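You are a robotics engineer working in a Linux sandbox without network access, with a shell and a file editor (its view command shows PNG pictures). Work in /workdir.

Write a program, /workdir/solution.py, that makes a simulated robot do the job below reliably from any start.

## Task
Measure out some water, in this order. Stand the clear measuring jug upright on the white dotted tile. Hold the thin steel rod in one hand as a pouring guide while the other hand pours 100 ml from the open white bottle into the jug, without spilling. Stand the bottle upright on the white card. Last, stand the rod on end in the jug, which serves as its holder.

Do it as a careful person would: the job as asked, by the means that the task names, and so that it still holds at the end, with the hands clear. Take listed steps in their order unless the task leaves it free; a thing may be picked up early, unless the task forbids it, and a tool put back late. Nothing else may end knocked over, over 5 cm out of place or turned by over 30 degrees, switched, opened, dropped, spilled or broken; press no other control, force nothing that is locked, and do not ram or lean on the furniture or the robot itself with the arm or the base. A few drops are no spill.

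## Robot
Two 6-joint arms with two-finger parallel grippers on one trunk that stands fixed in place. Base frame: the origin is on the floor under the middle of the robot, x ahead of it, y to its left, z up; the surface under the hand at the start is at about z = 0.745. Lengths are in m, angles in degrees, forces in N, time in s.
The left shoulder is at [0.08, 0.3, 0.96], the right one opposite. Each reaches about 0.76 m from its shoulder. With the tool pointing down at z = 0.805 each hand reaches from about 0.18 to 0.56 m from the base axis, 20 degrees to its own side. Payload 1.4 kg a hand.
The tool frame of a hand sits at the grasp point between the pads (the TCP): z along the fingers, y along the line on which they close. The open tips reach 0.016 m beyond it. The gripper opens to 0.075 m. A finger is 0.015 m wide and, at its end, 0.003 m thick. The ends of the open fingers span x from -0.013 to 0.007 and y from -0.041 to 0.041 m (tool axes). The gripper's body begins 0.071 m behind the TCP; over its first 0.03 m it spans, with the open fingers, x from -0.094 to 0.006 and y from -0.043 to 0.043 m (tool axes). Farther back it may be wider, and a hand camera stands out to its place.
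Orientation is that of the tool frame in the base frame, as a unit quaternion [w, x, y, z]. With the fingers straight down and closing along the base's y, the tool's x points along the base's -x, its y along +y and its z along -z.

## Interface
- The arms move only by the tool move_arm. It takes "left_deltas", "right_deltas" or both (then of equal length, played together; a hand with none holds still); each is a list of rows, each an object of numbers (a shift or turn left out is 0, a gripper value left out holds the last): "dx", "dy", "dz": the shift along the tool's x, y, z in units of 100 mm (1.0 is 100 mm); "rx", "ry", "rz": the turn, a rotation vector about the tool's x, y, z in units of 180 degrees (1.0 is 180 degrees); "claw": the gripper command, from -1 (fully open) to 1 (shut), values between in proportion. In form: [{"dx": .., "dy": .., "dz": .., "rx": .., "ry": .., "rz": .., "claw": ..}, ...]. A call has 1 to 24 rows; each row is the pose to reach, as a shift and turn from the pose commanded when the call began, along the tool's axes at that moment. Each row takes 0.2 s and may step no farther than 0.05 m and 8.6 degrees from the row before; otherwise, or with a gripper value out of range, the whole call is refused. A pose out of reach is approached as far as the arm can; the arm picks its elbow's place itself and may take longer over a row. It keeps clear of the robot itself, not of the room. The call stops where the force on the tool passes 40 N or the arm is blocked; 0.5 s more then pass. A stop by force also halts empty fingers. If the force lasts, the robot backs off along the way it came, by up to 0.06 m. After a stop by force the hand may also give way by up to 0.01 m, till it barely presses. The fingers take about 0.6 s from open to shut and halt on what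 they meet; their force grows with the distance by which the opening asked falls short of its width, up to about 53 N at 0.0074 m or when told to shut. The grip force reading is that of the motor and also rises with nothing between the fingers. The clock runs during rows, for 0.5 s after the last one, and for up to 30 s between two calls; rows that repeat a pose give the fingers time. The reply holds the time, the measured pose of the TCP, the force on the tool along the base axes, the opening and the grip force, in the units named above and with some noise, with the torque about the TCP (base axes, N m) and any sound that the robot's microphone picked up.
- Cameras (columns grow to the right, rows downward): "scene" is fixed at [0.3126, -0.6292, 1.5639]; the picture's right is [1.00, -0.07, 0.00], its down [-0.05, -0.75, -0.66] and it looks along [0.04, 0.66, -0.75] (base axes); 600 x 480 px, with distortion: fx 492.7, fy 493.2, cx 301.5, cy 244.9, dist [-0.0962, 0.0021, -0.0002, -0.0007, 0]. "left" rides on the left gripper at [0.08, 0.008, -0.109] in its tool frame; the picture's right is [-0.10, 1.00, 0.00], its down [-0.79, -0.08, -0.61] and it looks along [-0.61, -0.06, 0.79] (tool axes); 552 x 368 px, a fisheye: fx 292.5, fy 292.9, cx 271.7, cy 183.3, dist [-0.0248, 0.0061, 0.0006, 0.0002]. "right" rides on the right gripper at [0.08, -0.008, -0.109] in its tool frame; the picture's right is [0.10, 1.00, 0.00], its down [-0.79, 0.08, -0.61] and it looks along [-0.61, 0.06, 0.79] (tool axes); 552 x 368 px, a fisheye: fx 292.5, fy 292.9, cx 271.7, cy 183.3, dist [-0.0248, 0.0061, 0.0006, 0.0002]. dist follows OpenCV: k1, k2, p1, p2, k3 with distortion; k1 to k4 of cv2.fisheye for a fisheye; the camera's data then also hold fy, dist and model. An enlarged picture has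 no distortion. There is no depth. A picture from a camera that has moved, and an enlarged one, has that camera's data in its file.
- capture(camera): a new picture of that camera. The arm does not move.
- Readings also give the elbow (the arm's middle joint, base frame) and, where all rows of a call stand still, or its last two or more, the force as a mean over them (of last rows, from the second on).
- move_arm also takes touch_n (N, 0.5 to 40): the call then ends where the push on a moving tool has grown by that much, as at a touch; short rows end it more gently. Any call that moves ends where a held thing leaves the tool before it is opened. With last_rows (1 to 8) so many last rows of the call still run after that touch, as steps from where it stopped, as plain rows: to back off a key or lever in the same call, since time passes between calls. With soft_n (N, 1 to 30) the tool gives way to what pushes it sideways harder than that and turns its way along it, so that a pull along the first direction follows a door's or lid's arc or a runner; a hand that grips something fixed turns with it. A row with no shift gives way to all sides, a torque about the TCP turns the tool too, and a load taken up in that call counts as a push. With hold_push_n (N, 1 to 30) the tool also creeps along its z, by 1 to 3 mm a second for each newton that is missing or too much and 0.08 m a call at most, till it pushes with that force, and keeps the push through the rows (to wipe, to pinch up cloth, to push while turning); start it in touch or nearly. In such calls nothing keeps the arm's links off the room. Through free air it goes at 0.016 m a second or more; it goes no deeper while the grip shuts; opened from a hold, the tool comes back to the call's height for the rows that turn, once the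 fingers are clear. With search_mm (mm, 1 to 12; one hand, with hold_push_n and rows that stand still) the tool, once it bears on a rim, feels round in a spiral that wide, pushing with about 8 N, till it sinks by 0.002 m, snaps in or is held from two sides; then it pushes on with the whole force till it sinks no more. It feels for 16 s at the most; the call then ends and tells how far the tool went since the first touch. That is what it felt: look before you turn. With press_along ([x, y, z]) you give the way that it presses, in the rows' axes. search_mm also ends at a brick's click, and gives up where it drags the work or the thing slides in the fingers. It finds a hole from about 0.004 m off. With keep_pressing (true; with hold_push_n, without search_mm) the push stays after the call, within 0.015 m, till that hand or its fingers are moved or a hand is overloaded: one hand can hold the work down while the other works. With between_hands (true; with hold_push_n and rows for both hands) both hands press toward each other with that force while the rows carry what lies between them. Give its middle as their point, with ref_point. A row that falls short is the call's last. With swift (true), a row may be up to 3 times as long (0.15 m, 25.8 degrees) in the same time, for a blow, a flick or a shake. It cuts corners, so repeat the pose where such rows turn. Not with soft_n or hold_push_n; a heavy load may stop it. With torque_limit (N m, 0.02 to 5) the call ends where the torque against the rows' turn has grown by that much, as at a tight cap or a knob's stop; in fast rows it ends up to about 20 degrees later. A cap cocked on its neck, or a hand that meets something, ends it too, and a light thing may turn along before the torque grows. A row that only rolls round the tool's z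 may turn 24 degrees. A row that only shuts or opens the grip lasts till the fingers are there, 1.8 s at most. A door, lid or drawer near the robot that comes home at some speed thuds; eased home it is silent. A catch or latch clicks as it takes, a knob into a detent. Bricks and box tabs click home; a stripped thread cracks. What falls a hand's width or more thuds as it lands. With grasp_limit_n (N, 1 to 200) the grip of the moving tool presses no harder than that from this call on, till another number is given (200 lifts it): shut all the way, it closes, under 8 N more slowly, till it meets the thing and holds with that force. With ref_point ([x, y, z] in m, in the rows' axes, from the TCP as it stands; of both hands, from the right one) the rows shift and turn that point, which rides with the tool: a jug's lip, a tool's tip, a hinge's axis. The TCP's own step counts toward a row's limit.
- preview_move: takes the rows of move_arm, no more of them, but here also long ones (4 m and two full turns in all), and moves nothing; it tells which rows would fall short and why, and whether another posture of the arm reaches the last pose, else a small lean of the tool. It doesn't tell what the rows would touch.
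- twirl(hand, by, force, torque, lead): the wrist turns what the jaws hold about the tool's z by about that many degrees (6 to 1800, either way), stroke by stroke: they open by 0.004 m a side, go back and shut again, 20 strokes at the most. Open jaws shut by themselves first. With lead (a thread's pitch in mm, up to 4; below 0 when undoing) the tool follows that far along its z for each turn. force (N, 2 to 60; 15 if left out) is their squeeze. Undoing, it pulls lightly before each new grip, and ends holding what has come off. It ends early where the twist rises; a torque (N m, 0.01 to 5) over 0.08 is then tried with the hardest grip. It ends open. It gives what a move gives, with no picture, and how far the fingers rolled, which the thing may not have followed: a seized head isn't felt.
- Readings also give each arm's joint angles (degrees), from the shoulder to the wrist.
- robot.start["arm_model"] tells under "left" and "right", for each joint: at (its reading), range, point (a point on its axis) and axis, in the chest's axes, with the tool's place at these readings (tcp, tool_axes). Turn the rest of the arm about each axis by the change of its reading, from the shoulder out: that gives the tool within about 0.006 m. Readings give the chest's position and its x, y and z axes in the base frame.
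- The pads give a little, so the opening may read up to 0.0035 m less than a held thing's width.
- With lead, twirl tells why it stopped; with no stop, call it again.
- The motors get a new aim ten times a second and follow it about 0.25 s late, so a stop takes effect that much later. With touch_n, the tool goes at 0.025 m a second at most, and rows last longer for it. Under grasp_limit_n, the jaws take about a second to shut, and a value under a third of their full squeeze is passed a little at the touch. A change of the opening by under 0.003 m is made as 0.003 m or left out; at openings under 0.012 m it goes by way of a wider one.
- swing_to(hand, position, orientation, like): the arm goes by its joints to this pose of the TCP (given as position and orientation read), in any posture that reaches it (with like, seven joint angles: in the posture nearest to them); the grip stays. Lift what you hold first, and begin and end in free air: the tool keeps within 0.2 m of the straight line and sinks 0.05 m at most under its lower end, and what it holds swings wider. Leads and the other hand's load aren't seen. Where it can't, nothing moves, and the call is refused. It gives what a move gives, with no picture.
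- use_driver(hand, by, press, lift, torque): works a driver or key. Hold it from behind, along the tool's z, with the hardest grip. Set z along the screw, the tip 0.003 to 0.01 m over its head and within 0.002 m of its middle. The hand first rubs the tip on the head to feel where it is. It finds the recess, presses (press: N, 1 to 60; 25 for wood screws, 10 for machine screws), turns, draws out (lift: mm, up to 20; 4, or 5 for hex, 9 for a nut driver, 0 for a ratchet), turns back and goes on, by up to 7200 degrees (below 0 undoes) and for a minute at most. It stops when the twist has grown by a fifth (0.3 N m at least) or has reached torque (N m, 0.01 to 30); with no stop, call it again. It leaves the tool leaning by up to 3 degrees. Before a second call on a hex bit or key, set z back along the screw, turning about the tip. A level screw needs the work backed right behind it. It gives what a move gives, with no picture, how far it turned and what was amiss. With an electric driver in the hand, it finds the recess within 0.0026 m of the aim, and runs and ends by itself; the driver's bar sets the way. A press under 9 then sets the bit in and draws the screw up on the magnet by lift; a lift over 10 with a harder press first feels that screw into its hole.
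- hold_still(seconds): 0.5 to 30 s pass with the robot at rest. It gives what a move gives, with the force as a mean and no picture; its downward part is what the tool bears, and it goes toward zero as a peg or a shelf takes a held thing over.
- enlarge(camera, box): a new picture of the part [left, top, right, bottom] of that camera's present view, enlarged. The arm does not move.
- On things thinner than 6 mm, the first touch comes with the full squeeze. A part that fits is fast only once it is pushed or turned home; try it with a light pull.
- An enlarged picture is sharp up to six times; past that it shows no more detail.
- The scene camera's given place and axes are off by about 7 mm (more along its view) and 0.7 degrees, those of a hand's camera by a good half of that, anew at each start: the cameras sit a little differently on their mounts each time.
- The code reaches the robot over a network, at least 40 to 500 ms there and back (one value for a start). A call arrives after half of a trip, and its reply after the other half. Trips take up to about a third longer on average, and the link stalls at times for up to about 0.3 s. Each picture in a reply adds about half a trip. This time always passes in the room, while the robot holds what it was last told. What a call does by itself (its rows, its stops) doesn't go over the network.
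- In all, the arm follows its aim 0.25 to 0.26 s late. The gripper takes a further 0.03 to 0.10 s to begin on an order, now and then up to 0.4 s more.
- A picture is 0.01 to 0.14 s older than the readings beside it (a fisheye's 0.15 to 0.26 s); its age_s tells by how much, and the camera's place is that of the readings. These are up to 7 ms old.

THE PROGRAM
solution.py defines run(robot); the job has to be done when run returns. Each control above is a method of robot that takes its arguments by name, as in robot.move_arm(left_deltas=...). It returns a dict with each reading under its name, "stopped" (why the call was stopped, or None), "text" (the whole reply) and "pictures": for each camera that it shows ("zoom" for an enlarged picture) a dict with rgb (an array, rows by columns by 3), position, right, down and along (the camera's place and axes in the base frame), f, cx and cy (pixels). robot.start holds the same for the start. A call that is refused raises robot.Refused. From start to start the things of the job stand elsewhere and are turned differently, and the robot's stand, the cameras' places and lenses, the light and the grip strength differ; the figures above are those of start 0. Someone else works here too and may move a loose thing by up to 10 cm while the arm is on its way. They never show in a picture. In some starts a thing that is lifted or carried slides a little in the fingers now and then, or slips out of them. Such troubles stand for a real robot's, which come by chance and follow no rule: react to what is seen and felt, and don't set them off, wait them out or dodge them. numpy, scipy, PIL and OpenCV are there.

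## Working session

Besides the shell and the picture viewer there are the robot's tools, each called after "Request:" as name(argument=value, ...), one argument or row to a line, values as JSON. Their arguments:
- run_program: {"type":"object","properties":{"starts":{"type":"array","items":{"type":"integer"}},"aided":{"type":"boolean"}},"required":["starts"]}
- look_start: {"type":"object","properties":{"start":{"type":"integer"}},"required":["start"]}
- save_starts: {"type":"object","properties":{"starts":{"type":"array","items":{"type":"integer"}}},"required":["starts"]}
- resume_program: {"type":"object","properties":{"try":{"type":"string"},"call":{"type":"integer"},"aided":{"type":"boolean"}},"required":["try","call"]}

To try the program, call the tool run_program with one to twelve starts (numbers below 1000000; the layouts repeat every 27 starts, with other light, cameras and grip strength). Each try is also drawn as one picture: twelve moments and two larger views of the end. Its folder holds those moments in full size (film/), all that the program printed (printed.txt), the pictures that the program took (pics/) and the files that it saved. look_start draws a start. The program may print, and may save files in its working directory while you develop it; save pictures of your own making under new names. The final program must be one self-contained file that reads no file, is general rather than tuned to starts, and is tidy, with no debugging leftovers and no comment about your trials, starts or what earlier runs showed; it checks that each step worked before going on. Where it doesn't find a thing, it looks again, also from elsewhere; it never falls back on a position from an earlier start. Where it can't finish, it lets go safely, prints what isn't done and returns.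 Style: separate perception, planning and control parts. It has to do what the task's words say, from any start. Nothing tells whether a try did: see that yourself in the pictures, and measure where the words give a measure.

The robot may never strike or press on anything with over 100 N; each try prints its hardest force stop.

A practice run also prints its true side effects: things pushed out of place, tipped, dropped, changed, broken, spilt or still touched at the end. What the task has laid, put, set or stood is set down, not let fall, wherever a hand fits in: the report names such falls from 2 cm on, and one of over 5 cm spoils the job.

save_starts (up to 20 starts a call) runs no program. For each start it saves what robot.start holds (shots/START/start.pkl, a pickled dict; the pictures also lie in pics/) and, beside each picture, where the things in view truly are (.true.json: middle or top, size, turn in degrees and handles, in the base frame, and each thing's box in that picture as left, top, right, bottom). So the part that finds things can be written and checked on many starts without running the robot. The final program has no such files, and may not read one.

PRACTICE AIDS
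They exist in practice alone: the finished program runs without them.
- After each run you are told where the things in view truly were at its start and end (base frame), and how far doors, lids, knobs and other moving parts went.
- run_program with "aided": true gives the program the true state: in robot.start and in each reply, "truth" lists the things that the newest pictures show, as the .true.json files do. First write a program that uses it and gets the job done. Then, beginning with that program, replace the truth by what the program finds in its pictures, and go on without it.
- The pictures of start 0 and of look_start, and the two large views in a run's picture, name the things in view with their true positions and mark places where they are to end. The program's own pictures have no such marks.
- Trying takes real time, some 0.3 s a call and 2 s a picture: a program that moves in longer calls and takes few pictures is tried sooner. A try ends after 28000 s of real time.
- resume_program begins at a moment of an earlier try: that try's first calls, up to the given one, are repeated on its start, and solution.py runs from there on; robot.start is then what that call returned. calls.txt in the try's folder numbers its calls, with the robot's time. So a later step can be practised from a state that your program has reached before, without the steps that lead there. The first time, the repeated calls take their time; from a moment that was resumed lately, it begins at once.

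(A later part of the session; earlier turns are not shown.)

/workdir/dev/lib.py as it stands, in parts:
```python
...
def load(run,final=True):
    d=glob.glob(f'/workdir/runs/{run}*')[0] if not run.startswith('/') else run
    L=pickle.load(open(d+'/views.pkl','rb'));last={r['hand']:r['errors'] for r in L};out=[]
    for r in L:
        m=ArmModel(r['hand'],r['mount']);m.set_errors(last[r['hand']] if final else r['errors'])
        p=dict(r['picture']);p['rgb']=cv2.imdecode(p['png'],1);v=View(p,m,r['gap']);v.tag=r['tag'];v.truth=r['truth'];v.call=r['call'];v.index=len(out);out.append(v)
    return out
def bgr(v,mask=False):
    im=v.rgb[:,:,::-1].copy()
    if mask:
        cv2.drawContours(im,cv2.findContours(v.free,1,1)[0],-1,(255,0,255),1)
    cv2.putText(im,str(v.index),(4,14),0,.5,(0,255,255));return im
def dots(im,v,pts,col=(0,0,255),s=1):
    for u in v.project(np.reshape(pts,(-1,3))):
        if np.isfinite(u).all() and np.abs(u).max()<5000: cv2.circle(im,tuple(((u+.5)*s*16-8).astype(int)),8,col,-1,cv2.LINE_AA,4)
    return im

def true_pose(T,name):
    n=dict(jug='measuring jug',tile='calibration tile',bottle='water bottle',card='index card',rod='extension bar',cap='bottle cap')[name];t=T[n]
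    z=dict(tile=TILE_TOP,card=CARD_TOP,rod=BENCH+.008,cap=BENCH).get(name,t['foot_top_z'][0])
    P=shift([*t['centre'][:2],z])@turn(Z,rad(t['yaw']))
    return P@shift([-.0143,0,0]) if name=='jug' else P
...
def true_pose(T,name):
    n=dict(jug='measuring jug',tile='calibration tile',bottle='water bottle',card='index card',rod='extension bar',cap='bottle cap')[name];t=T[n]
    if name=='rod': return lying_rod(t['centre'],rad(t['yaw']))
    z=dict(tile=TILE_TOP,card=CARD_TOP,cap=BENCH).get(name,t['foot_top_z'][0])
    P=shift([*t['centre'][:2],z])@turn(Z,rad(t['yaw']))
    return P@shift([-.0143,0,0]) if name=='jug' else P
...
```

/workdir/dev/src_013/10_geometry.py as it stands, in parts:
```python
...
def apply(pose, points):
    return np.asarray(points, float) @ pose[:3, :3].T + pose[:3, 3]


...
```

```bash
cd /workdir && cat src/36_finding.py src/38_water.py; cat dev/lib.py; ls runs | tail -40
```

```text
# ======================================================================================
# Perception: finding the things on the bench
# ======================================================================================

SHAPES = {
    "jug": Lathe(((JUG_FOOT, 0, JUG_RIM - 0.0005, JUG_HEIGHT, 14),),
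                 ((JUG_RIM - 0.0005, JUG_HEIGHT + 0.0005, 24, True), (0.0475, 0.0045, 12, True), (0.05, 0.001, 6, False))),
    "bottle": Lathe(((BOTTLE_RADIUS, 0.01, BOTTLE_RADIUS, 0.124, 10), (0.032, 0.131, 0.018, 0.158, 4)),
                    (*((BOTTLE_RADIUS, height, 8, False) for height in (0.004, 0.038, 0.103, 0.113)),
                     (0.0177, 0.1705, 5, False), (0.0137, BOTTLE_HEIGHT, 10, True))),
    "rod": Lathe(((ROD_FOOT, 0.001, ROD_FOOT, 0.022, 6), (ROD_FOOT, 0.022, ROD_RADIUS, 0.03, 3),
                  (ROD_RADIUS, 0.03, ROD_RADIUS, 0.148, 16)), ((ROD_FOOT, 0, 10, True), (0.005, ROD_LENGTH, 6, True))),
    "card": Rectangle(CARD_HALF),
}
JUG_HANDLE = ((Lathe(((0.0058, 0.03, 0.0072, 0.12, 14),)), shift([0.0945, 0, 0]), 0.75),
              (Lathe(((0.008, 0.063, 0.008, 0.085, 5),)), shift([0, 0, 0.133]) @ turn(Y, math.pi / 2), 0.25))
JUG_SCALE = rad(-83)
GOOD_MATCH = {"jug": 0.2, "bottle": 0.3, "rod": 0.3, "card": 0.4}


class Map:
    """A grid of points on the bench, and what the pictures show there."""

    def __init__(self, low, high, step):
        x, y = np.meshgrid(np.arange(low[0], high[0], step), np.arange(low[1], high[1], step), indexing="ij")
        self.points, self.step = np.stack([x, y, BENCH + 0 * x], -1), step

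    def layers(self, views, height=0.0):
        """For each view: the logarithm of its colours on the grid, levelled, and where they can be used."""
        for view in views:
            pixels = view.project(self.points + height * UP)
            colour, usable = np.log(sample(view.rgb.astype(np.float32), pixels) + 12), view.usable(pixels)
            if usable.any():
                yield colour - np.median(colour[usable], 0), usable

    def colours(self, views, height=0.0):
        """The median over the views, which leaves out what stands above the bench."""
        stack = np.sort([np.where(usable[..., None], colour, np.inf) for colour, usable in self.layers(views, height)], 0)
        middle = np.maximum(np.isfinite(stack).sum(0) - 1, 0) // 2
        return np.nan_to_num(np.take_along_axis(stack, middle[None], 0)[0], posinf=0.0)

    def bar(self, yaw, half_length, half_width):
        """Filter that takes the mean over a turned rectangle."""
        points = np.abs(sheet(turn(Z, -yaw), 0.11, self.step)[..., :2])
        return np.clip(([half_length, half_width] - points) / self.step + 0.5, 0, 1).prod(-1).T

    def mean(self, image, weights):
        return cv2.filter2D(image.astype(np.float32), -1, weights / weights.sum(), borderType=cv2.BORDER_CONSTANT)

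    def apart_from(self, scene, names):
        radii = {"tile": 0.065, "card": 0.05, "bottle": 0.05, "jug": 0.05, "cap": 0.03}
        clear = np.ones(self.points.shape[:2], bool)
        for name in set(names) & set(scene.poses):
            clear &= norm(self.points[..., :2] - scene.place(name)[:2]) > radii[name]
        return clear

    def peaks(self, score, count, apart=0.04):
        """Grid indices of the best places, some way from each other."""
        score = score.copy()
        for _ in range(count):
            index = np.unravel_index(score.argmax(), score.shape)
            yield index
            score[norm(self.points - self.points[index]) < apart] = -np.inf


def bench_map(scene, step):
    return Map((scene.bench_edge, -0.42), (scene.bench_edge + BENCH_DEPTH + 0.02, 0.55), step)


def find_bench_edge(views):
    """Where the dark floor gives way to the bench, or None."""
    area = Map((0.12, -0.15), (0.5, 0.35), 0.004)
    profile = np.median(area.colours(views).mean(2), 1)
    rise = profile[6:] - profile[:-6]
    return area.points[3 + round(np.mean(np.flatnonzero(rise > 0.9 * rise.max()))), 0, 0] if rise.max() > 0.2 else None


def white_patches(views, scene, count):
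    """Places where the tile may be."""
    area = bench_map(scene, 0.005)
    light = area.colours(views, TILE_TOP - BENCH).mean(2)
    return [area.points[index] for index in area.peaks(blur(light, 4) - blur(light, 12), count, 0.09)]


def find_cap(views, scene):
    area = bench_map(scene, 0.004)
    colour = area.colours(views, 0.01)
    blue = blur(colour[..., 2] - colour[..., 0], 2) * area.apart_from(scene, ["bottle"])
    return shift(area.points[next(area.peaks(blue, 1))]) if blue.max() > 0.5 else None


def card_guesses(name, area, views, scene):
    yaws = rad(np.arange(0, 180, 10))
    light = area.colours(views).mean(2)
    scores = []
    for yaw in yaws:
        inner, outer = area.bar(yaw, *CARD_HALF), area.bar(yaw, *(CARD_HALF + 0.012))
        scores.append(area.mean(light, inner) - area.mean(light, outer - inner))
    scores = np.array(scores) * area.apart_from(scene, ["tile"])
    return [raised(shift(area.points[i, j]), CARD_TOP - BENCH) @ turn(Z, yaws[scores[:, i, j].argmax()])
            for i, j in area.peaks(scores.max(0), 2)]


def rod_guesses(name, area, views, scene):
    yaws = rad(np.arange(0, 180, 5))
    edges, weight = 0.0, 1.0
    for colour, usable in area.layers(views, 0.005):
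        light = blur(colour.mean(2), 0.7)
        dx, dy = np.gradient(light)
        usable = cv2.erode(usable.astype(np.uint8), np.ones((5, 5)))
        edges = edges + usable * (dx + 1j * dy) ** 2 / (dx * dx + dy * dy + 0.03 ** 2)
        weight = weight + usable
    edges = edges / weight * area.apart_from(scene, ["tile", "bottle"])
    if "card" in scene.poses:
        edges *= (np.abs(apply(inverse(scene["card"]), area.points)[..., :2]) > CARD_HALF + 0.008).any(-1)
    scores = []
    for yaw in yaws:
        along = -(edges * np.exp(-2j * yaw)).real
        inner, outer = area.bar(yaw, ROD_LENGTH / 2, 0.007), area.bar(yaw, ROD_LENGTH / 2 + 0.03, 0.007)
        scores.append(area.mean(along, inner) - 0.8 * area.mean(along, outer - inner))
    scores = np.array(scores)
    return [lying_rod(area.points[i, j], yaws[scores[:, i, j].argmax()]) for i, j in area.peaks(scores.max(0), 3)]


def standing_guesses(name, area, views, scene):
    clear = area.apart_from(scene, ["tile", "bottle", "card"] if name == "jug" else ["tile"])
    scores = np.zeros(clear.shape)
    scores[clear] = outline_score(SHAPES[name], shift(area.points[clear]), views, 0.0025)
    return [shift(area.points[index]) for index in area.peaks(scores, 2)]


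def scale_marks(views, pose, yaws):
    """How much red print shows on the jug's wall towards each of the yaws."""
    angles, heights = np.meshgrid(yaws, np.arange(0.012, 0.128, 0.001))
    points = apply(pose, jug_radius(heights)[..., None] * heading(angles) + heights[..., None] * UP)
    total, count = 0.0, 0.5
    for view in views:
        colour = np.log(view.rgb.astype(np.float32) + 12)
        red = blur(colour[..., 0] - colour[..., 1], 0.8)
        marks = np.clip(red - blur(red, 0.008 * view.focal[0] / norm(pose[:3, 3] - view.eye)) - 0.05, 0, 0.1)
        pixels = view.project(points)
        facing = (unit(view.eye - points) * (heading(angles) @ pose[:3, :3].T)).sum(-1)
        weight = view.usable(pixels) * np.clip(4 * facing, 0, 1)
        total, count = total + weight * sample(marks, pixels), count + weight
    return ndimage.gaussian_filter1d((total / count).mean(0), len(yaws) / 24, mode="wrap")


def jug_turn(views, pose):
    """The jug's pose turned about its axis to match its handle and scale, and its lead over other turns."""
    yaws = rad(np.arange(0, 360, 1.5))
    turned = pose @ turn(Z, yaws)
    scores = sum(share * outline_score(part, turned @ offset, views, 0.001) for part, offset, share in JUG_HANDLE)
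    scores = scores + np.minimum(40 * scale_marks(views, pose, yaws + JUG_SCALE), 0.2)
    others = np.abs(wrap(yaws - yaws[scores.argmax()])) > rad(30)
    return turned[scores.argmax()], scores.max() - scores[others].max()


def refit(name, views, guess, reach):
    """Fit a thing that stands or lies on a level top; returns its pose and how well it matches."""
    if name != "rod":
        return fit(SHAPES[name], views, guess, [0, 0, 12 * reach * (name == "card"), reach, reach, 0])
    middle, yaw = middle_of(name, guess), math.atan2(guess[1, 2], guess[0, 2])
    frame = shift(middle) @ turn(Z, yaw)
    return max((fit(SHAPES[name], views, lying_rod(middle, way), [0, 0, 8 * reach, 1.5 * reach, reach / 2, 0], frame)
                for way in (yaw, yaw + math.pi)), key=lambda found: found[1])


def find(name, views, scene):
    """The best match for a thing, round where it was last seen or else anywhere: its pose and how well it matches."""
    area, guesses = bench_map(scene, {"rod": 0.002, "card": 0.004}.get(name, 0.006)), []
    if name in scene.poses:
        near, reach = middle_of(name, scene[name]), 0.13 if name in ("jug", "bottle") else 0.22
        area = Map(np.maximum(near - reach, area.points[0, 0]), np.minimum(near + reach, area.points[-1, -1]), area.step)
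        guesses.append(scene[name])
    wide = [view for view in views if view.fisheye is not None]
    guesses += {"rod": rod_guesses, "card": card_guesses}.get(name, standing_guesses)(name, area, wide, scene)
    return max((refit(name, views[::1 + len(views) // 12], guess, 0.01) for guess in guesses), key=lambda found: found[1])


def still_there(name, views, scene):
    """Whether the views bear out the place where a thing was last seen."""
    match = refit(name, views, scene[name], 0.003)[1]
    rival, rival_match = find(name, views, scene)
    return match > 0.7 * GOOD_MATCH[name] and (rival_match < match + 0.04 or apart(name, rival, scene[name]) < 0.01)


# How far a held thing may have turned and shifted about the pads; y is the line on which they close, z the thing's axis.
PLAY_IN_HAND = {"jug": [0.04, 0.08, 0.2, 0.004, 0.003, 0.008], "bottle": [0.02, 0.1, 0, 0.005, 0.002, 0.008],
                "rod": [0.03, 0.3, 0, 0.003, 0.002, 0.008]}


def find_in_hand(name, views, tool, guess):
    """Pose of a held thing in the tool frame, and how well it matches."""
    play, slides = np.array(PLAY_IN_HAND[name]), np.array([0, 0, -0.008, -0.016, -0.026, 0.008])
    if name == "rod" and len({view.model for view in views}) == 1:
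        play[[3, 5]], slides = 0, slides[:2]  # the hand's own camera looks along the rod
    pose = tool @ guess
    frame = shift(apply(tool, PAD_DEPTH * UP))
    frame[:3, 2], frame[:3, 0] = pose[:3, 2], unit(np.cross(tool[:3, 1], pose[:3, 2]))
    frame[:3, 1] = np.cross(frame[:3, 2], frame[:3, 0])
    fits = [fit(SHAPES[name], views, pose @ shift(slide * UP), play, frame, 0.015) for slide in slides]
    found, match = max(fits, key=lambda entry: entry[1] - 2 * apart(name, entry[0], pose))
    return inverse(tool) @ found, match


def find_rod_in_jug(views, jug, guess):
    """The best match for a rod that stands on the jug's floor: its pose and how well it matches."""
    lean, bearing, out, veer = grid(rad(np.arange(0, 38, 4)), rad(np.arange(0, 360, 10)), np.arange(0, 0.04, 0.006),
                                    rad(np.arange(0, 360, 20)))
    rods = leaning_rod(jug[:3, 3] + out[:, None] * heading(bearing + veer), bearing, lean)
    reach = norm((rods[:, :3, 3] + ROD_LENGTH * rods[:, :3, 2] - jug[:3, 3])[:, :2])
    rods = rods[(lean == 0) | (np.abs(reach - JUG_RIM + 0.009) < 0.005)]
    best = np.argsort(-outline_score(SHAPES["rod"], rods, views, 0.002))[:3]
    return max((fit(SHAPES["rod"], views, rod, [0.08, 0.08, 0, 0.008, 0.008, 0]) for rod in [guess, *rods[best]]),
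               key=lambda found: found[1])


# ======================================================================================
# Perception: the water
# ======================================================================================

WATER_INDEX = 1.333


def jug_volume(depth):
    """Millilitres that the jug holds at this depth."""
    return 1e6 * math.pi * depth * (0.0474 + 0.0355 * depth) ** 2


def seen_through_water(points, eye, depth):
    """Where on their own level the points seem to lie when a sheet of water covers them."""
    out, height = points[..., :2] - eye[:2], eye[2] - points[..., 2:]
    slope = norm(out)[..., None] / height
    for _ in range(3):
        stretch = height / (height - depth + depth / np.sqrt(WATER_INDEX ** 2 + (WATER_INDEX ** 2 - 1) * slope ** 2))
        slope = stretch * norm(out)[..., None] / height
    return np.concatenate([eye[:2] + stretch * out, points[..., 2:]], -1)


class WaterGauge:
    """Tells the water's depth from how it magnifies the tile's dots for a camera that keeps its place."""

    def __init__(self, view, dots, jug, depth):
        self.dots, self.bias = dots, np.zeros_like(TILE_DOTS)
        self.depth = self.first_depth = depth
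        self.zeros = [0.0]  # what it showed, beyond the first depth, while no water had run
        for _ in range(3):
            offsets, contrast = self.offsets(view, depth)
            self.bias = self.bias + offsets
        places = apply(dots, TILE_DOTS)
        entry = places + (view.eye - places) * 0.02 / (view.eye[2] - TILE_TOP)
        under_water = np.maximum(norm((places - jug[:3, 3])[:, :2]), norm((entry - jug[:3, 3])[:, :2])) < 0.0425
        self.usable = under_water & (contrast > 0.1) & (norm(offsets) < 0.0001) & view.usable(view.project(places))

    def expected(self, view, points, depth):
        return seen_through_water(apply(self.dots, points), view.eye, depth)

    def offsets(self, view, depth):
        return dot_offsets(grey(view), lambda points: view.project(self.expected(view, points + self.bias[:, None], depth)))

    def measure(self, view):
        """The depth, and how far the dots stray from it, which tells of ripples; None if they do not show."""
        depth = self.depth
        for _ in range(4):
            offsets, contrast = self.offsets(view, depth)
            good = self.usable & (contrast > 0.1)
            if good.sum() < 8:
                return None
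            per_depth = (self.expected(view, TILE_DOTS, depth + 0.001) - self.expected(view, TILE_DOTS, depth)) / 0.001
            causes = np.stack([per_depth @ self.dots[:3, :3], np.cross(UP, TILE_DOTS), *np.eye(3)[:2, None] + 0 * TILE_DOTS], -1)
            weight = np.ones(good.sum())
            for _ in range(5):
                rows = np.vstack([(causes[good] * weight[:, None, None]).reshape(-1, 4), 0.1 * np.eye(4)[2:]])
                values = np.linalg.lstsq(rows, np.r_[(offsets[good] * weight[:, None]).ravel(), 0, 0], rcond=None)[0]
                stray = norm(offsets[good] - causes[good] @ values)
                weight = 1 / np.hypot(1, stray / (1.5 * np.median(stray) + 1e-6))
            depth = float(np.clip(depth + values[0], -0.003, 0.05))
        self.depth = depth
        return depth, np.median(stray)

    def level(self, readings, patient):
        """The depth that these readings agree on; None if it is worth waiting for the water to calm down."""
        depths, strays = np.array(readings[-4:]).T
        calm, rise = strays < 0.00003, depths[-1] - self.first_depth
        if calm.all() and abs(rise) < 0.001:
            self.zeros.append(rise)
        elif patient and not (calm.sum() == 4 and np.ptp(depths) < 0.0008):
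            return None
        return float(np.median(depths) - np.median(self.zeros))


import glob,pickle,sys,os
for _f in sorted(glob.glob('/workdir/src/[0-6]*.py')): exec(compile(open(_f).read(),_f,'exec'))
from common import tile as montage
np.set_printoptions(precision=4,suppress=True,linewidth=170)
def load(run,final=True):
    d=glob.glob(f'/workdir/runs/{run}*')[0] if not run.startswith('/') else run
    L=pickle.load(open(d+'/views.pkl','rb'));last={r['hand']:r['errors'] for r in L};out=[]
    for r in L:
        m=ArmModel(r['hand'],r['mount']);m.set_errors(last[r['hand']] if final else r['errors'])
        p=dict(r['picture']);p['rgb']=cv2.imdecode(p['png'],1);v=View(p,m,r['gap']);v.tag=r['tag'];v.truth=r['truth'];v.call=r['call'];v.index=len(out);out.append(v)
    return out
def bgr(v,mask=False):
    im=v.rgb[:,:,::-1].copy()
    if mask:
        cv2.drawContours(im,cv2.findContours(v.free,1,1)[0],-1,(255,0,255),1)
    cv2.putText(im,str(v.index),(4,14),0,.5,(0,255,255));return im
def dots(im,v,pts,col=(0,0,255),s=1):
    for u in v.project(np.reshape(pts,(-1,3))):
        if np.isfinite(u).all() and np.abs(u).max()<5000: cv2.circle(im,tuple(((u+.5)*s*16-8).astype(int)),8,col,-1,cv2.LINE_AA,4)
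    return im

def true_pose(T,name):
    n=dict(jug='measuring jug',tile='calibration tile',bottle='water bottle',card='index card',rod='extension bar',cap='bottle cap')[name];t=T[n]
    z=dict(tile=TILE_TOP,card=CARD_TOP,rod=BENCH+.008,cap=BENCH).get(name,t['foot_top_z'][0])
    P=shift([*t['centre'][:2],z])@turn(Z,rad(t['yaw']))
    return P@shift([-.0143,0,0]) if name=='jug' else P
def loadcal(run):
    """views recalibrated with the present code, gauge shifted onto the truth"""
    d=glob.glob(f'/workdir/runs/{run}*')[0] if not run.startswith('/') else run
    V=load(d,False);M={}
    for v in V: v.model=M.setdefault(v.model.name,v.model)
    T={}
    for v in V[::-1]: T.update(v.truth or {})
    f=d+'/recal.pkl'
    if not os.path.exists(f):
        for m in M.values(): m.set_errors(np.zeros(18))
        S=[];c=true_pose(T,'tile')[:3,3]
        for v in V:
            if v.tag=='cal' and v.fisheye is None:
                v.locate();P=find_dots(v,c)
                if P is not None: S.append((v,P))
        P,mis=calibrate(list(M.values()),S)
        if mis.max()>2.5:
            S.pop(mis.argmax());P,mis=calibrate(list(M.values()),S)
        off=min([apply(P,s*TILE_MIDDLE)-c for s in (1,-1)],key=lambda o:-1) if math.cos(yaw_of(P)-yaw_of(true_pose(T,'tile')))>0 else apply(P,-TILE_MIDDLE)-c
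        print('gauge',off.round(4),mis.max().round(1))
        for m in M.values(): m.errors[3:6]-=off
        pickle.dump({h:m.errors for h,m in M.items()},open(f,'wb'))
    for h,e in pickle.load(open(f,'rb')).items(): M[h].set_errors(e)
    for v in V: v.locate()
    return V,T
def heat(a,lo=None,hi=None):
    lo=np.nanmin(a) if lo is None else lo;hi=np.nanmax(a) if hi is None else hi
    return cv2.applyColorMap(np.clip(np.nan_to_num((a-lo)/(hi-lo))*255,0,255).astype(np.uint8),cv2.COLORMAP_INFERNO)
def true_pose(T,name):
    n=dict(jug='measuring jug',tile='calibration tile',bottle='water bottle',card='index card',rod='extension bar',cap='bottle cap')[name];t=T[n]
    if name=='rod': return lying_rod(t['centre'],rad(t['yaw']))
    z=dict(tile=TILE_TOP,card=CARD_TOP,cap=BENCH).get(name,t['foot_top_z'][0])
    P=shift([*t['centre'][:2],z])@turn(Z,rad(t['yaw']))
    return P@shift([-.0143,0,0]) if name=='jug' else P
def err(a,b):
    s,w=difference(a,b);return f'{(w*1e3).round(1)} {np.degrees(norm(s)):.1f}deg'
003_start12
004_start26
005_start26
006_start12
006_start8
007_start4
008_start0
009_start0
010_start0
011_start0
012_start100
012_start101
012_start102
012_start103
012_start104
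012_start105
013_start2
013_start3
013_start6
014_start0
014_start1
014_start15
014_start21
014_start4
014_start8
015_start0
016_start0
017_start8
018_start8
```

```bash
cd /workdir && cut -c1-210 runs/014_start15/printed.txt | grep -v "level" | head -120
```

```text
[96 t114 v51] calibrate 19 1.1 0.7
[96 t114 v51] tile [-0.0021  0.0026  0.    ] err [0. 0. 8.] yaw -83/-83 tilt 0.0/0
[96 t114 v51] find bottle 26 0.60 err [ 1. -0.  0.] yaw 0/164 tilt 0.0/0
[96 t114 v51] find card 26 0.71 err [1. 0. 1.] yaw 29/-151 tilt 0.0/0
[96 t114 v51] find rod 26 0.44 err [-0.  2. -2.] yaw -96/-96 tilt 91.6/0
[96 t114 v51] find jug 26 0.27 err [18. 13.  1.] yaw 0/-108 tilt 0.0/0
[96 t114 v51]   turn 0.24 err [-1. -0.  1.] yaw -106/-108 tilt 0.0/0
[96 t114 v51] == done get_bearings
[110 t155 v59] find jug 6 0.31 err [18. 16.  1.] yaw 0/-107 tilt 0.0/0
[110 t155 v59]   turn 0.21 err [-0.  2.  1.] yaw -105/-107 tilt 0.0/0
[119 t167 v65] find jug 6 0.43 err [-1.  2.  1.] yaw -105/-107 tilt 0.0/0
[119 t167 v65]   turn 0.34 err [-2.  3.  1.] yaw -108/-107 tilt 0.0/0
[121 t171 v65] grip left (0.035,) 0.035 0.2 [-1.1, 2.5, 0.0]
[123 t177 v66] find jug 1 0.35 err [19. 19.  1.] yaw 0/-107 tilt 0.0/0
[123 t177 v66] still there jug True
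[126 t182 v66] grip left (0, 200) 0.0068 55.0 [-1.7, 0.9, 1.6]
[128 t183 v67] in hand jug 0.38 change [-4.3  0.2  4.4] [-4.2 -0.6 -2.3] err [12.  6.  4.] yaw -104/-113 tilt 2.9/2
[132 t193 v69] tile [-0.0021  0.0026  0.    ] err [-2.  1.  8.] yaw -83/-83 tilt 0.0/0
[134 t197 v70] in hand jug 0.24 change [ 3.8 -0.2 -3.2] [ 3.9 -0.   2.6] err [-1. -8.  2.] yaw 168/164 tilt 1.8/2
[143 t210 v70] grip left (0.035,) 0.0346 0.0 [0.0, -0.1, 0.4]
[156 t232 v76] find jug 6 0.38 err [-1. -1.  0.] yaw 172/170 tilt 0.0/0
[156 t232 v76]   turn 0.18 err [-1. -1.  0.] yaw 172/170 tilt 0.0/0
[158 t236 v76] == done stand_jug
[165 t241 v80] find rod 4 0.19 err [ 44. -83.  -2.] yaw -61/-96 tilt 91.6/0
[177 t261 v84] find rod 4 0.40 err [  27. -487.   -2.] yaw -76/-96 tilt 91.6/0
[184 t269 v88] find rod 4 0.32 err [  12. -395.   -2.] yaw -179/-96 tilt 91.6/0
[193 t284 v92] find rod 4 0.25 err [  -3. -291.   -2.] yaw -87/-96 tilt 91.6/0
[208 t309 v96] find rod 4 0.35 err [ -37. -266.   -2.] yaw -89/-96 tilt 91.6/0
[216 t319 v101] find rod 4 0.33 err [ 183. -432.   -2.] yaw -88/-96 tilt 91.6/0
Trouble in pouring the water along the rod: the rod is not where it seemed to be.
[225 t327 v105] find rod 4 0.23 err [  67. -534.   -2.] yaw -3/-96 tilt 91.6/0
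Trouble in pouring the water along the rod: move_arm stopped in row 12 (left hand): the arm was blocked (forearm on something outside); the commanded pose is now the measured one.
[240 t356 v109] find rod 4 0.31 err [ 119. -493.   -2.] yaw -73/-96 tilt 91.6/0
[252 t374 v115] find rod 4 0.21 err [ 120. -348.   -2.] yaw -7/-96 tilt 91.6/0
[265 t401 v119] find rod 4 0.34 err [ 1.  7. -2.] yaw -98/-96 tilt 91.6/0
[271 t409 v123] find rod 4 0.49 err [-2. -0. -2.] yaw -96/-96 tilt 91.6/0
[271 t409 v123] rod shift True
[272 t413 v123] grip left (0.03,) 0.0296 0.0 [0.1, 1.3, -0.8]
[274 t416 v124] find rod 1 0.45 err [-1. -1. -2.] yaw -95/-96 tilt 91.6/0
[274 t416 v124] still there rod True
[279 t424 v124] grip left (0, 200) 0.0106 54.8 [-0.7, 0.2, 1.8]
Trouble in pouring the water along the rod: move_arm stopped in row 9 (left hand): the held thing left the tool; the commanded pose is now the measured one.
[281 t429 v124] grip left (0.03,) 0.03 0.2 [-0.8, 0.6, 0.1]
[290 t441 v128] find rod 4 0.43 err [-3.  3.  0.] yaw -109/-107 tilt 91.6/90
[296 t449 v132] find rod 4 0.48 err [-0. -0.  0.] yaw -107/-107 tilt 91.6/90
[296 t449 v132] rod shift True
[297 t453 v132] grip left (0.03,) 0.03 0.1 [-2.8, -1.5, 0.0]
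[299 t457 v133] find rod 1 0.50 err [ 141. -145.    0.] yaw -14/-107 tilt 91.6/90
[299 t457 v133] still there rod False
[305 t465 v137] find rod 4 0.47 err [-0. -1.  0.] yaw -107/-107 tilt 91.6/90
[310 t476 v137] grip left (0, 200) 0.0103 55.0 [-1.7, 1.2, 1.5]
[317 t486 v137] grip left (0.03,) 0.03 0.1 [-0.6, -0.1, 2.8]
[326 t497 v142] find rod 4 0.50 err [-2.  0.  0.] yaw -119/-118 tilt 91.6/90
[327 t500 v142] grip left (0.03,) 0.03 0.1 [-2.1, -1.4, 2.1]
[329 t504 v143] find rod 1 0.51 err [ 149. -210.    0.] yaw 161/-118 tilt 91.6/90
[329 t504 v143] still there rod False
[341 t517 v149] find rod 4 0.50 err [-3.  1.  0.] yaw -120/-118 tilt 91.6/90
[347 t535 v149] grip left (0, 1.5) 0.0106 24.7 [-1.5, 1.6, 4.9]
[350 t543 v149] grip left (0,) 0.0103 49.7 [0.6, -1.0, -0.6]
[352 t544 v150] in hand rod 0.32 change [-56.5  -0.7 -12.9] [  1.  -25.8   0. ] err [  4.  15. -52.] yaw -120/-117 tilt 73.7/98
[355 t548 v150] grip left (0, 1.5) 0.0106 4.3 [0.6, 0.1, -0.2]
[357 t555 v150] grip left (0.03,) 0.0296 0.2 [1.0, 1.3, 5.5]
Trouble in pouring the water along the rod: the rod did not swing into line.
[366 t569 v154] find rod 4 0.44 err [-3.  1.  0.] yaw -120/-118 tilt 91.6/140
[367 t572 v154] grip left (0.03,) 0.03 0.1 [2.9, -0.8, 0.4]
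[369 t575 v155] find rod 1 0.42 err [-4. -2.  0.] yaw -119/-118 tilt 91.6/140
[369 t575 v155] still there rod True
[372 t582 v155] grip left (0, 1.5) 0.011 6.2 [-0.7, -0.3, 2.3]
[375 t589 v155] grip left (0,) 0.0099 54.8 [1.1, -1.0, -2.2]
[377 t590 v156] in hand rod 0.42 change [-8.8  0.3 -0.3] [-0.3 -3.9  0. ] err [-1.  4.  6.] yaw -120/-119 tilt 51.7/130
[377 t590 v156] == done take_rod
[383 t599 v160] find card 4 0.73 err [1. 1. 1.] yaw 29/-151 tilt 0.0/0
[389 t607 v164] find bottle 4 0.61 err [0. 1. 0.] yaw 0/164 tilt 0.0/0
[390 t613 v164] grip right (0.075,) 0.0749 0.1 [1.2, -1.2, 0.0]
[393 t622 v165] find bottle 1 0.49 err [ 2. -0.  0.] yaw 0/164 tilt 0.0/0
[393 t622 v165] still there bottle True
[402 t634 v165] grip right (0, 200) 0.0657 55.0 [0.5, 0.8, -0.2]
[404 t635 v166] in hand bottle 0.31 change [-1.   1.6  1.9] [-0.2 -2.   0.5] err [ 2. -0.  1.] yaw -1/163 tilt 2.5/3
[404 t635 v166] == done take_bottle
[404 t635 v166] pour bearing 120 back -0.012 slant 42 bottle 117.0 -0.9
[406 t645 v167] find jug 1 0.41 err [ 1. -0.  0.] yaw 172/170 tilt 0.0/0
[406 t645 v167] still there jug True
[408 t647 v168] in hand bottle 0.33 change [ 0.4 -0.1 -0.5] [ 0.   0.3 -0. ] err [0. 1. 1.] yaw 119/174 tilt 3.3/5
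[409 t647 v169] in hand rod 0.36 change [-3.5  1.  -0.3] [-0.1 -1.5  0. ] err [ 3.  7. -3.] yaw 122/124 tilt 39.5/54
[412 t652 v169] == done line_up
[419 t661 v171] in hand bottle 0.25 change [-14.4   0.3  13.2] [ 0.1 -9.4 -0. ] err [-1.  5.  3.] yaw 120/-174 tilt 43.7/51
[420 t661 v172] gauge usable 33
[654 t982 v282] == done dose
[659 t993 v283] in hand bottle 0.28 change [12.8 -0.4 -9.9] [ 0.1  5.5 -0.2] err [ 2. -1.  2.] yaw 120/179 tilt 6.6/9
[668 t1006 v283] grip right (0.075,) 0.0749 0.1 [-1.1, -0.3, -0.4]
[675 t1017 v287] find bottle 4 0.61 err [2. 2. 0.] yaw 120/179 tilt 0.0/0
[681 t1028 v291] find card 4 0.47 err [2. 1. 1.] yaw 29/-151 tilt 0.0/0
[681 t1028 v291] == done stand_bottle
[691 t1042 v297] find jug 6 0.34 err [ 0. -0.  0.] yaw 172/170 tilt 0.0/0
[691 t1042 v297]   turn 0.15 err [1. 1. 0.] yaw 169/170 tilt 0.0/0
[693 t1049 v298] in hand rod 0.31 change [-27.2   1.6  -5.6] [ -0.8 -12.3   0. ] err [ 9. 14. -4.] yaw 138/124 tilt 36.9/55
[693 t1049 v298] rod rest [31. 11.]
[705 t1068 v304] in hand rod 0.37 change [25.5 -1.1  4. ] [-0.7  9.4 -0.4] err [-1. -2.  3.] yaw 122/122 tilt 23.0/115
Trouble in standing the rod in the jug: the rod has slid in the fingers.
[706 t1071 v304] grip left (0,) 0.0091 55.5 [-2.0, 2.2, -2.7]
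[716 t1084 v310] find jug 6 0.38 err [1. 1. 0.] yaw 169/170 tilt 0.0/0
[716 t1084 v310]   turn 0.04 err [1. 1. 0.] yaw 169/170 tilt 0.0/0
[719 t1092 v311] in hand rod 0.38 change [4.1 2.5 0.3] [-0.6  1.8 -0.1] err [ 0. -1.  3.] yaw 127/123 tilt 22.1/115
[719 t1092 v311] rod rest [21. 11.]
[728 t1107 v316] in hand rod 0.37 change [-2.6 -0.7  1.1] [ 0.4 -1.9  0.1] err [ 0. -1.  2.] yaw 104/104 tilt 21.5/113
[739 t1125 v316] grip left (0.022,) 0.0224 0.0 [-1.3, 0.9, 2.2]
[755 t1145 v323] rod in jug 0.29 err [-38. -51.  -0.] yaw -116/111 tilt 12.0/108
[762 t1159 v327] rod in jug 0.31 err [ 0. -4. -1.] yaw 119/111 tilt 16.3/108
[762 t1159 v327] == done stand_rod
The jug holds about 104 ml.
real time 2170 cpu 128 calls 774 pictures 328
```

```bash
cd /workdir && cat dev/s1.py dev/m1.py dev/r1.py; cat dev/plan4.py; ls dev exp
```

```text
from plan3 import *
def selfd(m,j,gap=.075):
    f=m.frames(rad(j));hb=placed(f[5],hand_balls(gap));up=placed(f[1],np.array([(0,0,z,.038) for z in (0,.05,.1,.16,.22)]))
    base=post(m.base[:3,3],.05,.99)
    return (cluster(up)(hb[:,:3])-hb[:,3]).min().round(3),(base(hb[:,:3])-hb[:,3]).min().round(3),(furniture(.39)[0](hb[:,:3])-hb[:,3]).min().round(3),(furniture(.39)[1](hb[:,:3])-hb[:,3]).min().round(3)
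for g in ([50,-29,135,66,34,-2],[50,-29,145,76,34,-2],[0,-20,150,60,0,0],[0,-30,160,70,0,0],[60,-10,135,56,20,0],[-7,-14,112,72,6,-27]): print(g,selfd(M['right'],g))
from lib import *
run=sys.argv[1];L=pickle.load(open(glob.glob(f'/workdir/runs/{run}*')[0]+'/views.pkl','rb'));V=load(run,False)
for i in range(int(sys.argv[2]),int(sys.argv[3])):
    r=L[i];v=V[i];print(i,r['call'],f"t{r['t']:.0f}",r['hand'],'edge',r['edge'] and round(r['edge'],3),'tool',v.tool[:3,3].round(3),'j',np.degrees(v.model.true_joints(v.read_tool)).round(),v.fisheye is not None)
from lib import *
ims=[]
for run,idx in (('014_start0',(112,125,204)),('014_start4',(176,188,200)),('014_start15',(298,311))):
    V=load(run)
    for i in idx:
        v=V[i];angles=np.arange(-20,16,2.5)
        P=np.array([v.tool@shift([0,0,PAD_DEPTH])@turn(Y,rad(a))@shift([0,0,-PAD_DEPTH])@ROD_IN_LINE for a in angles])
        print(run,i,(100*outline_score(SHAPES['rod'],P,[v],.0007)).round().astype(int))
        im=cv2.resize(bgr(v,True),None,fx=4,fy=4,interpolation=cv2.INTER_CUBIC);p=v.tool@ROD_IN_LINE
        pts=apply(p,SHAPES['rod'].outline(apply(inverse(p),v.eye)[None])[0][0]);dots(im,v,pts,s=4)
        c=(v.project(apply(p,[0,0,.07]))*4).astype(int);ims.append(im[c[1]-200:c[1]+260,c[0]-75:c[0]+75])
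cv2.imwrite('/tmp/m.png',np.hstack(ims))
from plan3 import *
def arm_ob(h,tool,gap,name=None,ih=None):
    s=Space(M[h],hand_balls(gap),[]);s=loaded(s,name,ih) if name else s
    return s.as_obstacle(M[h].solve(tool))
def whole(sc):
    t=time.time();out=[]
    J={h:plan_jug_grasp(sp(h,sc,['jug']),sc['jug'],sc.place('tile')) for h in SIDES}
    if not any(J.values()): return ['JUG FAIL']
    h=max(J,key=lambda h:J[h][0]+.3*(h=='left') if J[h] else 0);g=J[h][1];Q=plan_set_down(sp(h,sc,['jug']),'jug',inverse(g),raised(sc['jug'],CARRY)@g,sc.place('tile'))
    if Q is None: return ['JUGWAY FAIL']
    sc.poses['jug']=Q[1]@inverse(g);out+=[h[0]]
    S=sp('left',sc,['rod']);R=plan_rod_raising(S,sc['rod'])
    if R is None:
        Q=plan_rod_shift(S,sc);out+=['shift', 'FAIL' if Q is None else f'{norm(difference(Q[0],Q[1])[1]):.2f}']
    del sc.poses['rod']
    S=sp('right',sc,['bottle']);Ts=bottle_grasps(S,sc['bottle'],sc.place('card'))
    if not Ts: return out+['GRASP FAIL']
    bp=sc.poses.pop('bottle');dots=apply(sc.dots(),TILE_DOTS);dots=dots[norm(dots-sc.place('jug'))<.04]
    best=None
    for k,T in enumerate(Ts):
        P=guided_pours(sp('left',sc,[],False),sp('right',sc,[],False),sc['jug'],inverse(T)@bp,ROD_IN_LINE,dots)
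        if best is None or len(P)>len(best[1]): best=(T,P,k)
        if len(P)>=3: break
    T,P,k=best;out+=[f'grasp#{k} {np.degrees(math.asin(-T[2,2])):.0f} {"up" if T[2,0]>0 else "dn"} n{len(P)}']
    if not P: return out+['POUR FAIL']
    pour,b2,G=P[0];rod=G@ROD_IN_LINE;out+=[f'bearing {np.degrees(pour.bearing):.0f} slant {np.degrees(tilt_of(rod)):.0f}']
    L=loaded(sp('left',sc,[],False),'rod',ROD_IN_LINE);out+=[f'entry {L.room(line(G,backed(G,ROD_ENTRY))).min():.3f}']
    S=loaded(sp('right',sc,[],False),'bottle',b2).with_obstacles(arm_ob('left',backed(G,ROD_ENTRY),.011,'rod',ROD_IN_LINE))
    up=pour.bottle(0.)@inverse(b2);w=S.level_way(raised(T,CARRY),up);out+=['way',len(w) if w else 'FAIL']
    Q=plan_set_down(S,'bottle',b2,up,sc.place('card'));out+=['card',f'{Q[0]:.1f} {len(Q[2])}' if Q else 'FAIL']
    sc.poses['bottle']=shift(sc.place('card'))
    Q=plan_rod_rest(sp('left',sc),sc['jug'],ROD_IN_LINE)
    if Q is None: out+=['rest FAIL']
    else:
        a,r=np.array(Q)@ROD_IN_LINE;top=apply(r,[0,0,.143]);out+=[f'rest lean {np.degrees(tilt_of(r)):.0f}/{np.degrees(tilt_of(a)):.0f} gap {JUG_RIM-ROD_RADIUS-norm((top-sc.place("jug"))[:2]):.3f}']
    return out+[f'{time.time()-t:.1f}s']
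if __name__=='__main__':
  for s in (map(int,sys.argv[1:]) if len(sys.argv)>1 else range(27)): print(s,*whole(scene_of(s)),flush=True)
dev:
a.png
b.png
cal1.pkl
cal1.py
cal2.py
cal3.py
cal4.py
cal5.py
cal6.py
cal7.py
cal8.py
common.py
j1.py
j2.py
j3.py
k0.py
k1.py
k2.py
k3.py
k4.py
k5.py
k6.py
k7.py
k8.py
k9.py
lib.py
m1.py
o1.py
o2.py
o3.py
o4.py
o5.py
o6.py
ov0.png
ov1.png
ov2.png
overview.py
p5.py
p6.py
plan0.py
plan1.py
plan2.py
plan3.py
plan4.py
plan5.py
plan6.py
plan7.py
plan8.py
plan9.py
r1.py
r2.py
rec.py
room.py
s1.py
sight.pkl
solution_014.py
src_013
t1.py
v1.py
w1.py
w2.py

exp:
base.py
coll.py
e1.py
e2.py
e3.py
e4.py
e5.py
e6.py
e7.py
e8.py
lib4.py
tile.py
```

```bash
cd /workdir/dev && cat common.py | head -40; cat > q1.py <<'E'
from lib import *
V=load('014_start15')
ims=[]
for i in (77,78,79,80,133,143):
    v=V[i];im=bgr(v,True);T=v.truth
    p=true_pose(T,'rod');dots(im,v,apply(p,[[0,0,0],[0,0,.15]]))
    ims.append(cv2.resize(im,(int(im.shape[1]*368/im.shape[0]),368)))
W=max(i.shape[1] for i in ims);ims=[np.pad(i,((0,0),(0,W-i.shape[1]),(0,0))) for i in ims]
cv2.imwrite('/tmp/m.png',np.vstack([np.hstack(ims[:3]),np.hstack(ims[3:])]))
E
python3 q1.py; python3 m1.py 014_start15 76 112
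```

```text
import pickle,json,numpy as np,cv2
np.set_printoptions(precision=4,suppress=True,linewidth=170)
def start(s): return pickle.load(open(f'/workdir/shots/{s}/start.pkl','rb'))
def truth(s):
    T={}
    for c in ['scene','left','right']:
        for t in json.load(open(f'/workdir/shots/{s}/pics/000_{c}.true.json'))['things']: T[t['name']]=t
    return T
def rays(P,uv):
    uv=np.array(uv,float).reshape(-1,1,2)
    K=np.array([[P['f'],0,P['cx']],[0,P.get('fy',P['f']),P['cy']],[0,0,1]])
    if P.get('model')=='fisheye': n=cv2.fisheye.undistortPoints(uv,K,np.array(P['dist'],float))
    elif 'dist' in P: n=cv2.undistortPoints(uv,K,np.array(P['dist'],float))
    else: n=cv2.undistortPoints(uv,K,None)
    n=n.reshape(-1,2);d=n[:,:1]*np.array(P['right'])+n[:,1:]*np.array(P['down'])+np.array(P['along'])
    return d/np.linalg.norm(d,axis=1,keepdims=True)
def tri(os_,ds):
    A=np.zeros((3,3));b=np.zeros(3)
    for o,d in zip(os_,ds):
        M=np.eye(3)-np.outer(d,d);A+=M;b+=M@o
    x=np.linalg.solve(A,b)
    return x,[round(float(np.linalg.norm(np.cross(x-o,d))),3) for o,d in zip(os_,ds)]
def tile(files,cols,out,scale=1):
    ims=[cv2.imread(f) if isinstance(f,str) else f for f in files]
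    h=max(i.shape[0] for i in ims);w=max(i.shape[1] for i in ims)
    rows=(len(ims)+cols-1)//cols
    C=np.zeros((rows*h,cols*w,3),np.uint8)
    for k,i in enumerate(ims):
        if i.ndim==2: i=np.dstack([i]*3)
        C[k//cols*h:k//cols*h+i.shape[0],k%cols*w:k%cols*w+i.shape[1]]=i
    if scale!=1: C=cv2.resize(C,None,fx=scale,fy=scale,interpolation=cv2.INTER_AREA if scale<1 else cv2.INTER_CUBIC)
    cv2.imwrite(out,C)
76 156 t232 left edge 0.188 tool [0.081 0.098 0.926] j [-52. -31. 149.  38. -39. -18.] False
77 161 t239 left edge 0.188 tool [0.049 0.132 1.059] j [ -8. -78. 151.  74. -73. -64.] True
78 162 t239 left edge 0.188 tool [0.049 0.132 1.061] j [ -7. -78. 151.  75. -74. -63.] False
79 164 t241 left edge 0.188 tool [0.066 0.133 1.065] j [ -3. -59. 148.  91. -72. -51.] True
80 165 t241 left edge 0.188 tool [0.066 0.133 1.065] j [ -3. -59. 148.  91. -72. -51.] False
81 168 t247 left edge 0.188 tool [0.081 0.131 1.082] j [ -1. -70. 143.  92. -67. -97.] True
82 170 t248 left edge 0.188 tool [0.082 0.128 1.089] j [ -11.  -74.  144.   78.  -65. -117.] True
83 174 t253 right edge 0.188 tool [ 0.306 -0.344  1.022] j [-11.  -5.  99.  73.   8. -14.] True
84 176 t257 right edge 0.188 tool [ 0.418 -0.207  1.023] j [ 10.  13.  81.  74.  25. -86.] True
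85 179 t264 left edge 0.188 tool [0.262 0.144 1.036] j [  -1.  -42.  152.   32.  -55. -120.] True
86 180 t264 left edge 0.188 tool [0.262 0.144 1.035] j [  -1.  -42.  152.   31.  -54. -120.] False
87 183 t269 left edge 0.188 tool [0.243 0.179 0.961] j [ 13. -23. 155.  28. -69. -22.] True
88 184 t269 left edge 0.188 tool [0.243 0.179 0.961] j [ 13. -23. 155.  28. -69. -22.] False
89 187 t277 left edge 0.188 tool [0.285 0.185 0.895] j [  6.  14. 131.  48. -47. -37.] True
90 188 t277 left edge 0.188 tool [0.285 0.185 0.895] j [  6.  15. 131.  48. -47. -37.] False
91 192 t284 left edge 0.188 tool [0.154 0.168 0.898] j [ 12. -29. 168.  45. -54. -34.] True
92 193 t284 left edge 0.188 tool [0.154 0.168 0.898] j [ 12. -29. 168.  45. -54. -34.] False
93 198 t290 left edge 0.188 tool [0.21  0.108 0.983] j [ -14.  -51.  172.    6.  -52. -117.] True
94 200 t291 left edge 0.188 tool [0.211 0.104 0.985] j [ -16.  -51.  172.    4.  -51. -120.] True
95 204 t298 right edge 0.188 tool [ 0.302 -0.359  0.992] j [-19.  -7. 109.  65.  15. -20.] True
96 207 t304 right edge 0.188 tool [ 0.369 -0.083  1.023] j [ 42.  -2. 104.  47.  -1. -84.] True
97 210 t316 left edge 0.188 tool [ 0.312 -0.198  1.084] j [-49.  40.  56.  30. -55. -33.] True
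98 211 t316 left edge 0.188 tool [ 0.312 -0.198  1.084] j [-49.  40.  56.  30. -55. -33.] False
99 213 t317 left edge 0.188 tool [ 0.324 -0.212  1.104] j [-48.  57.  19.  56. -52. -52.] True
100 215 t319 left edge 0.188 tool [ 0.324 -0.212  1.105] j [-48.  57.  19.  57. -52. -52.] True
101 216 t319 left edge 0.188 tool [ 0.324 -0.212  1.105] j [-48.  57.  19.  57. -52. -52.] False
102 221 t324 left edge 0.188 tool [ 0.341 -0.199  1.08 ] j [-47.  58.  18.  61. -50. -46.] True
103 222 t324 left edge 0.188 tool [ 0.341 -0.199  1.08 ] j [-47.  58.  18.  61. -50. -46.] False
104 224 t327 left edge 0.188 tool [ 0.156 -0.067  1.051] j [-65. -18. 156. -50. -14. -61.] True
105 225 t327 left edge 0.188 tool [ 0.156 -0.067  1.051] j [-65. -18. 156. -50. -14. -61.] False
106 231 t341 left edge 0.188 tool [0.288 0.301 1.047] j [-10. -24. 111.  70.   2.  42.] True
107 233 t344 left edge 0.188 tool [0.245 0.177 1.012] j [-39. -31. 123.  58.  -2.  27.] True
108 237 t349 right edge 0.188 tool [ 0.263 -0.271  1.038] j [ -2. -14. 104.  79.  20. -28.] True
109 239 t352 right edge 0.188 tool [ 0.448 -0.192  1.02 ] j [ 13.  12.  86.  58.  20. -63.] True
110 243 t364 left edge 0.188 tool [ 0.303 -0.235  0.918] j [-72.  38.  84.  16.   3.  90.] True
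111 245 t366 left edge 0.188 tool [ 0.303 -0.235  0.918] j [-72.  38.  84.  16.   3.  90.] True
```

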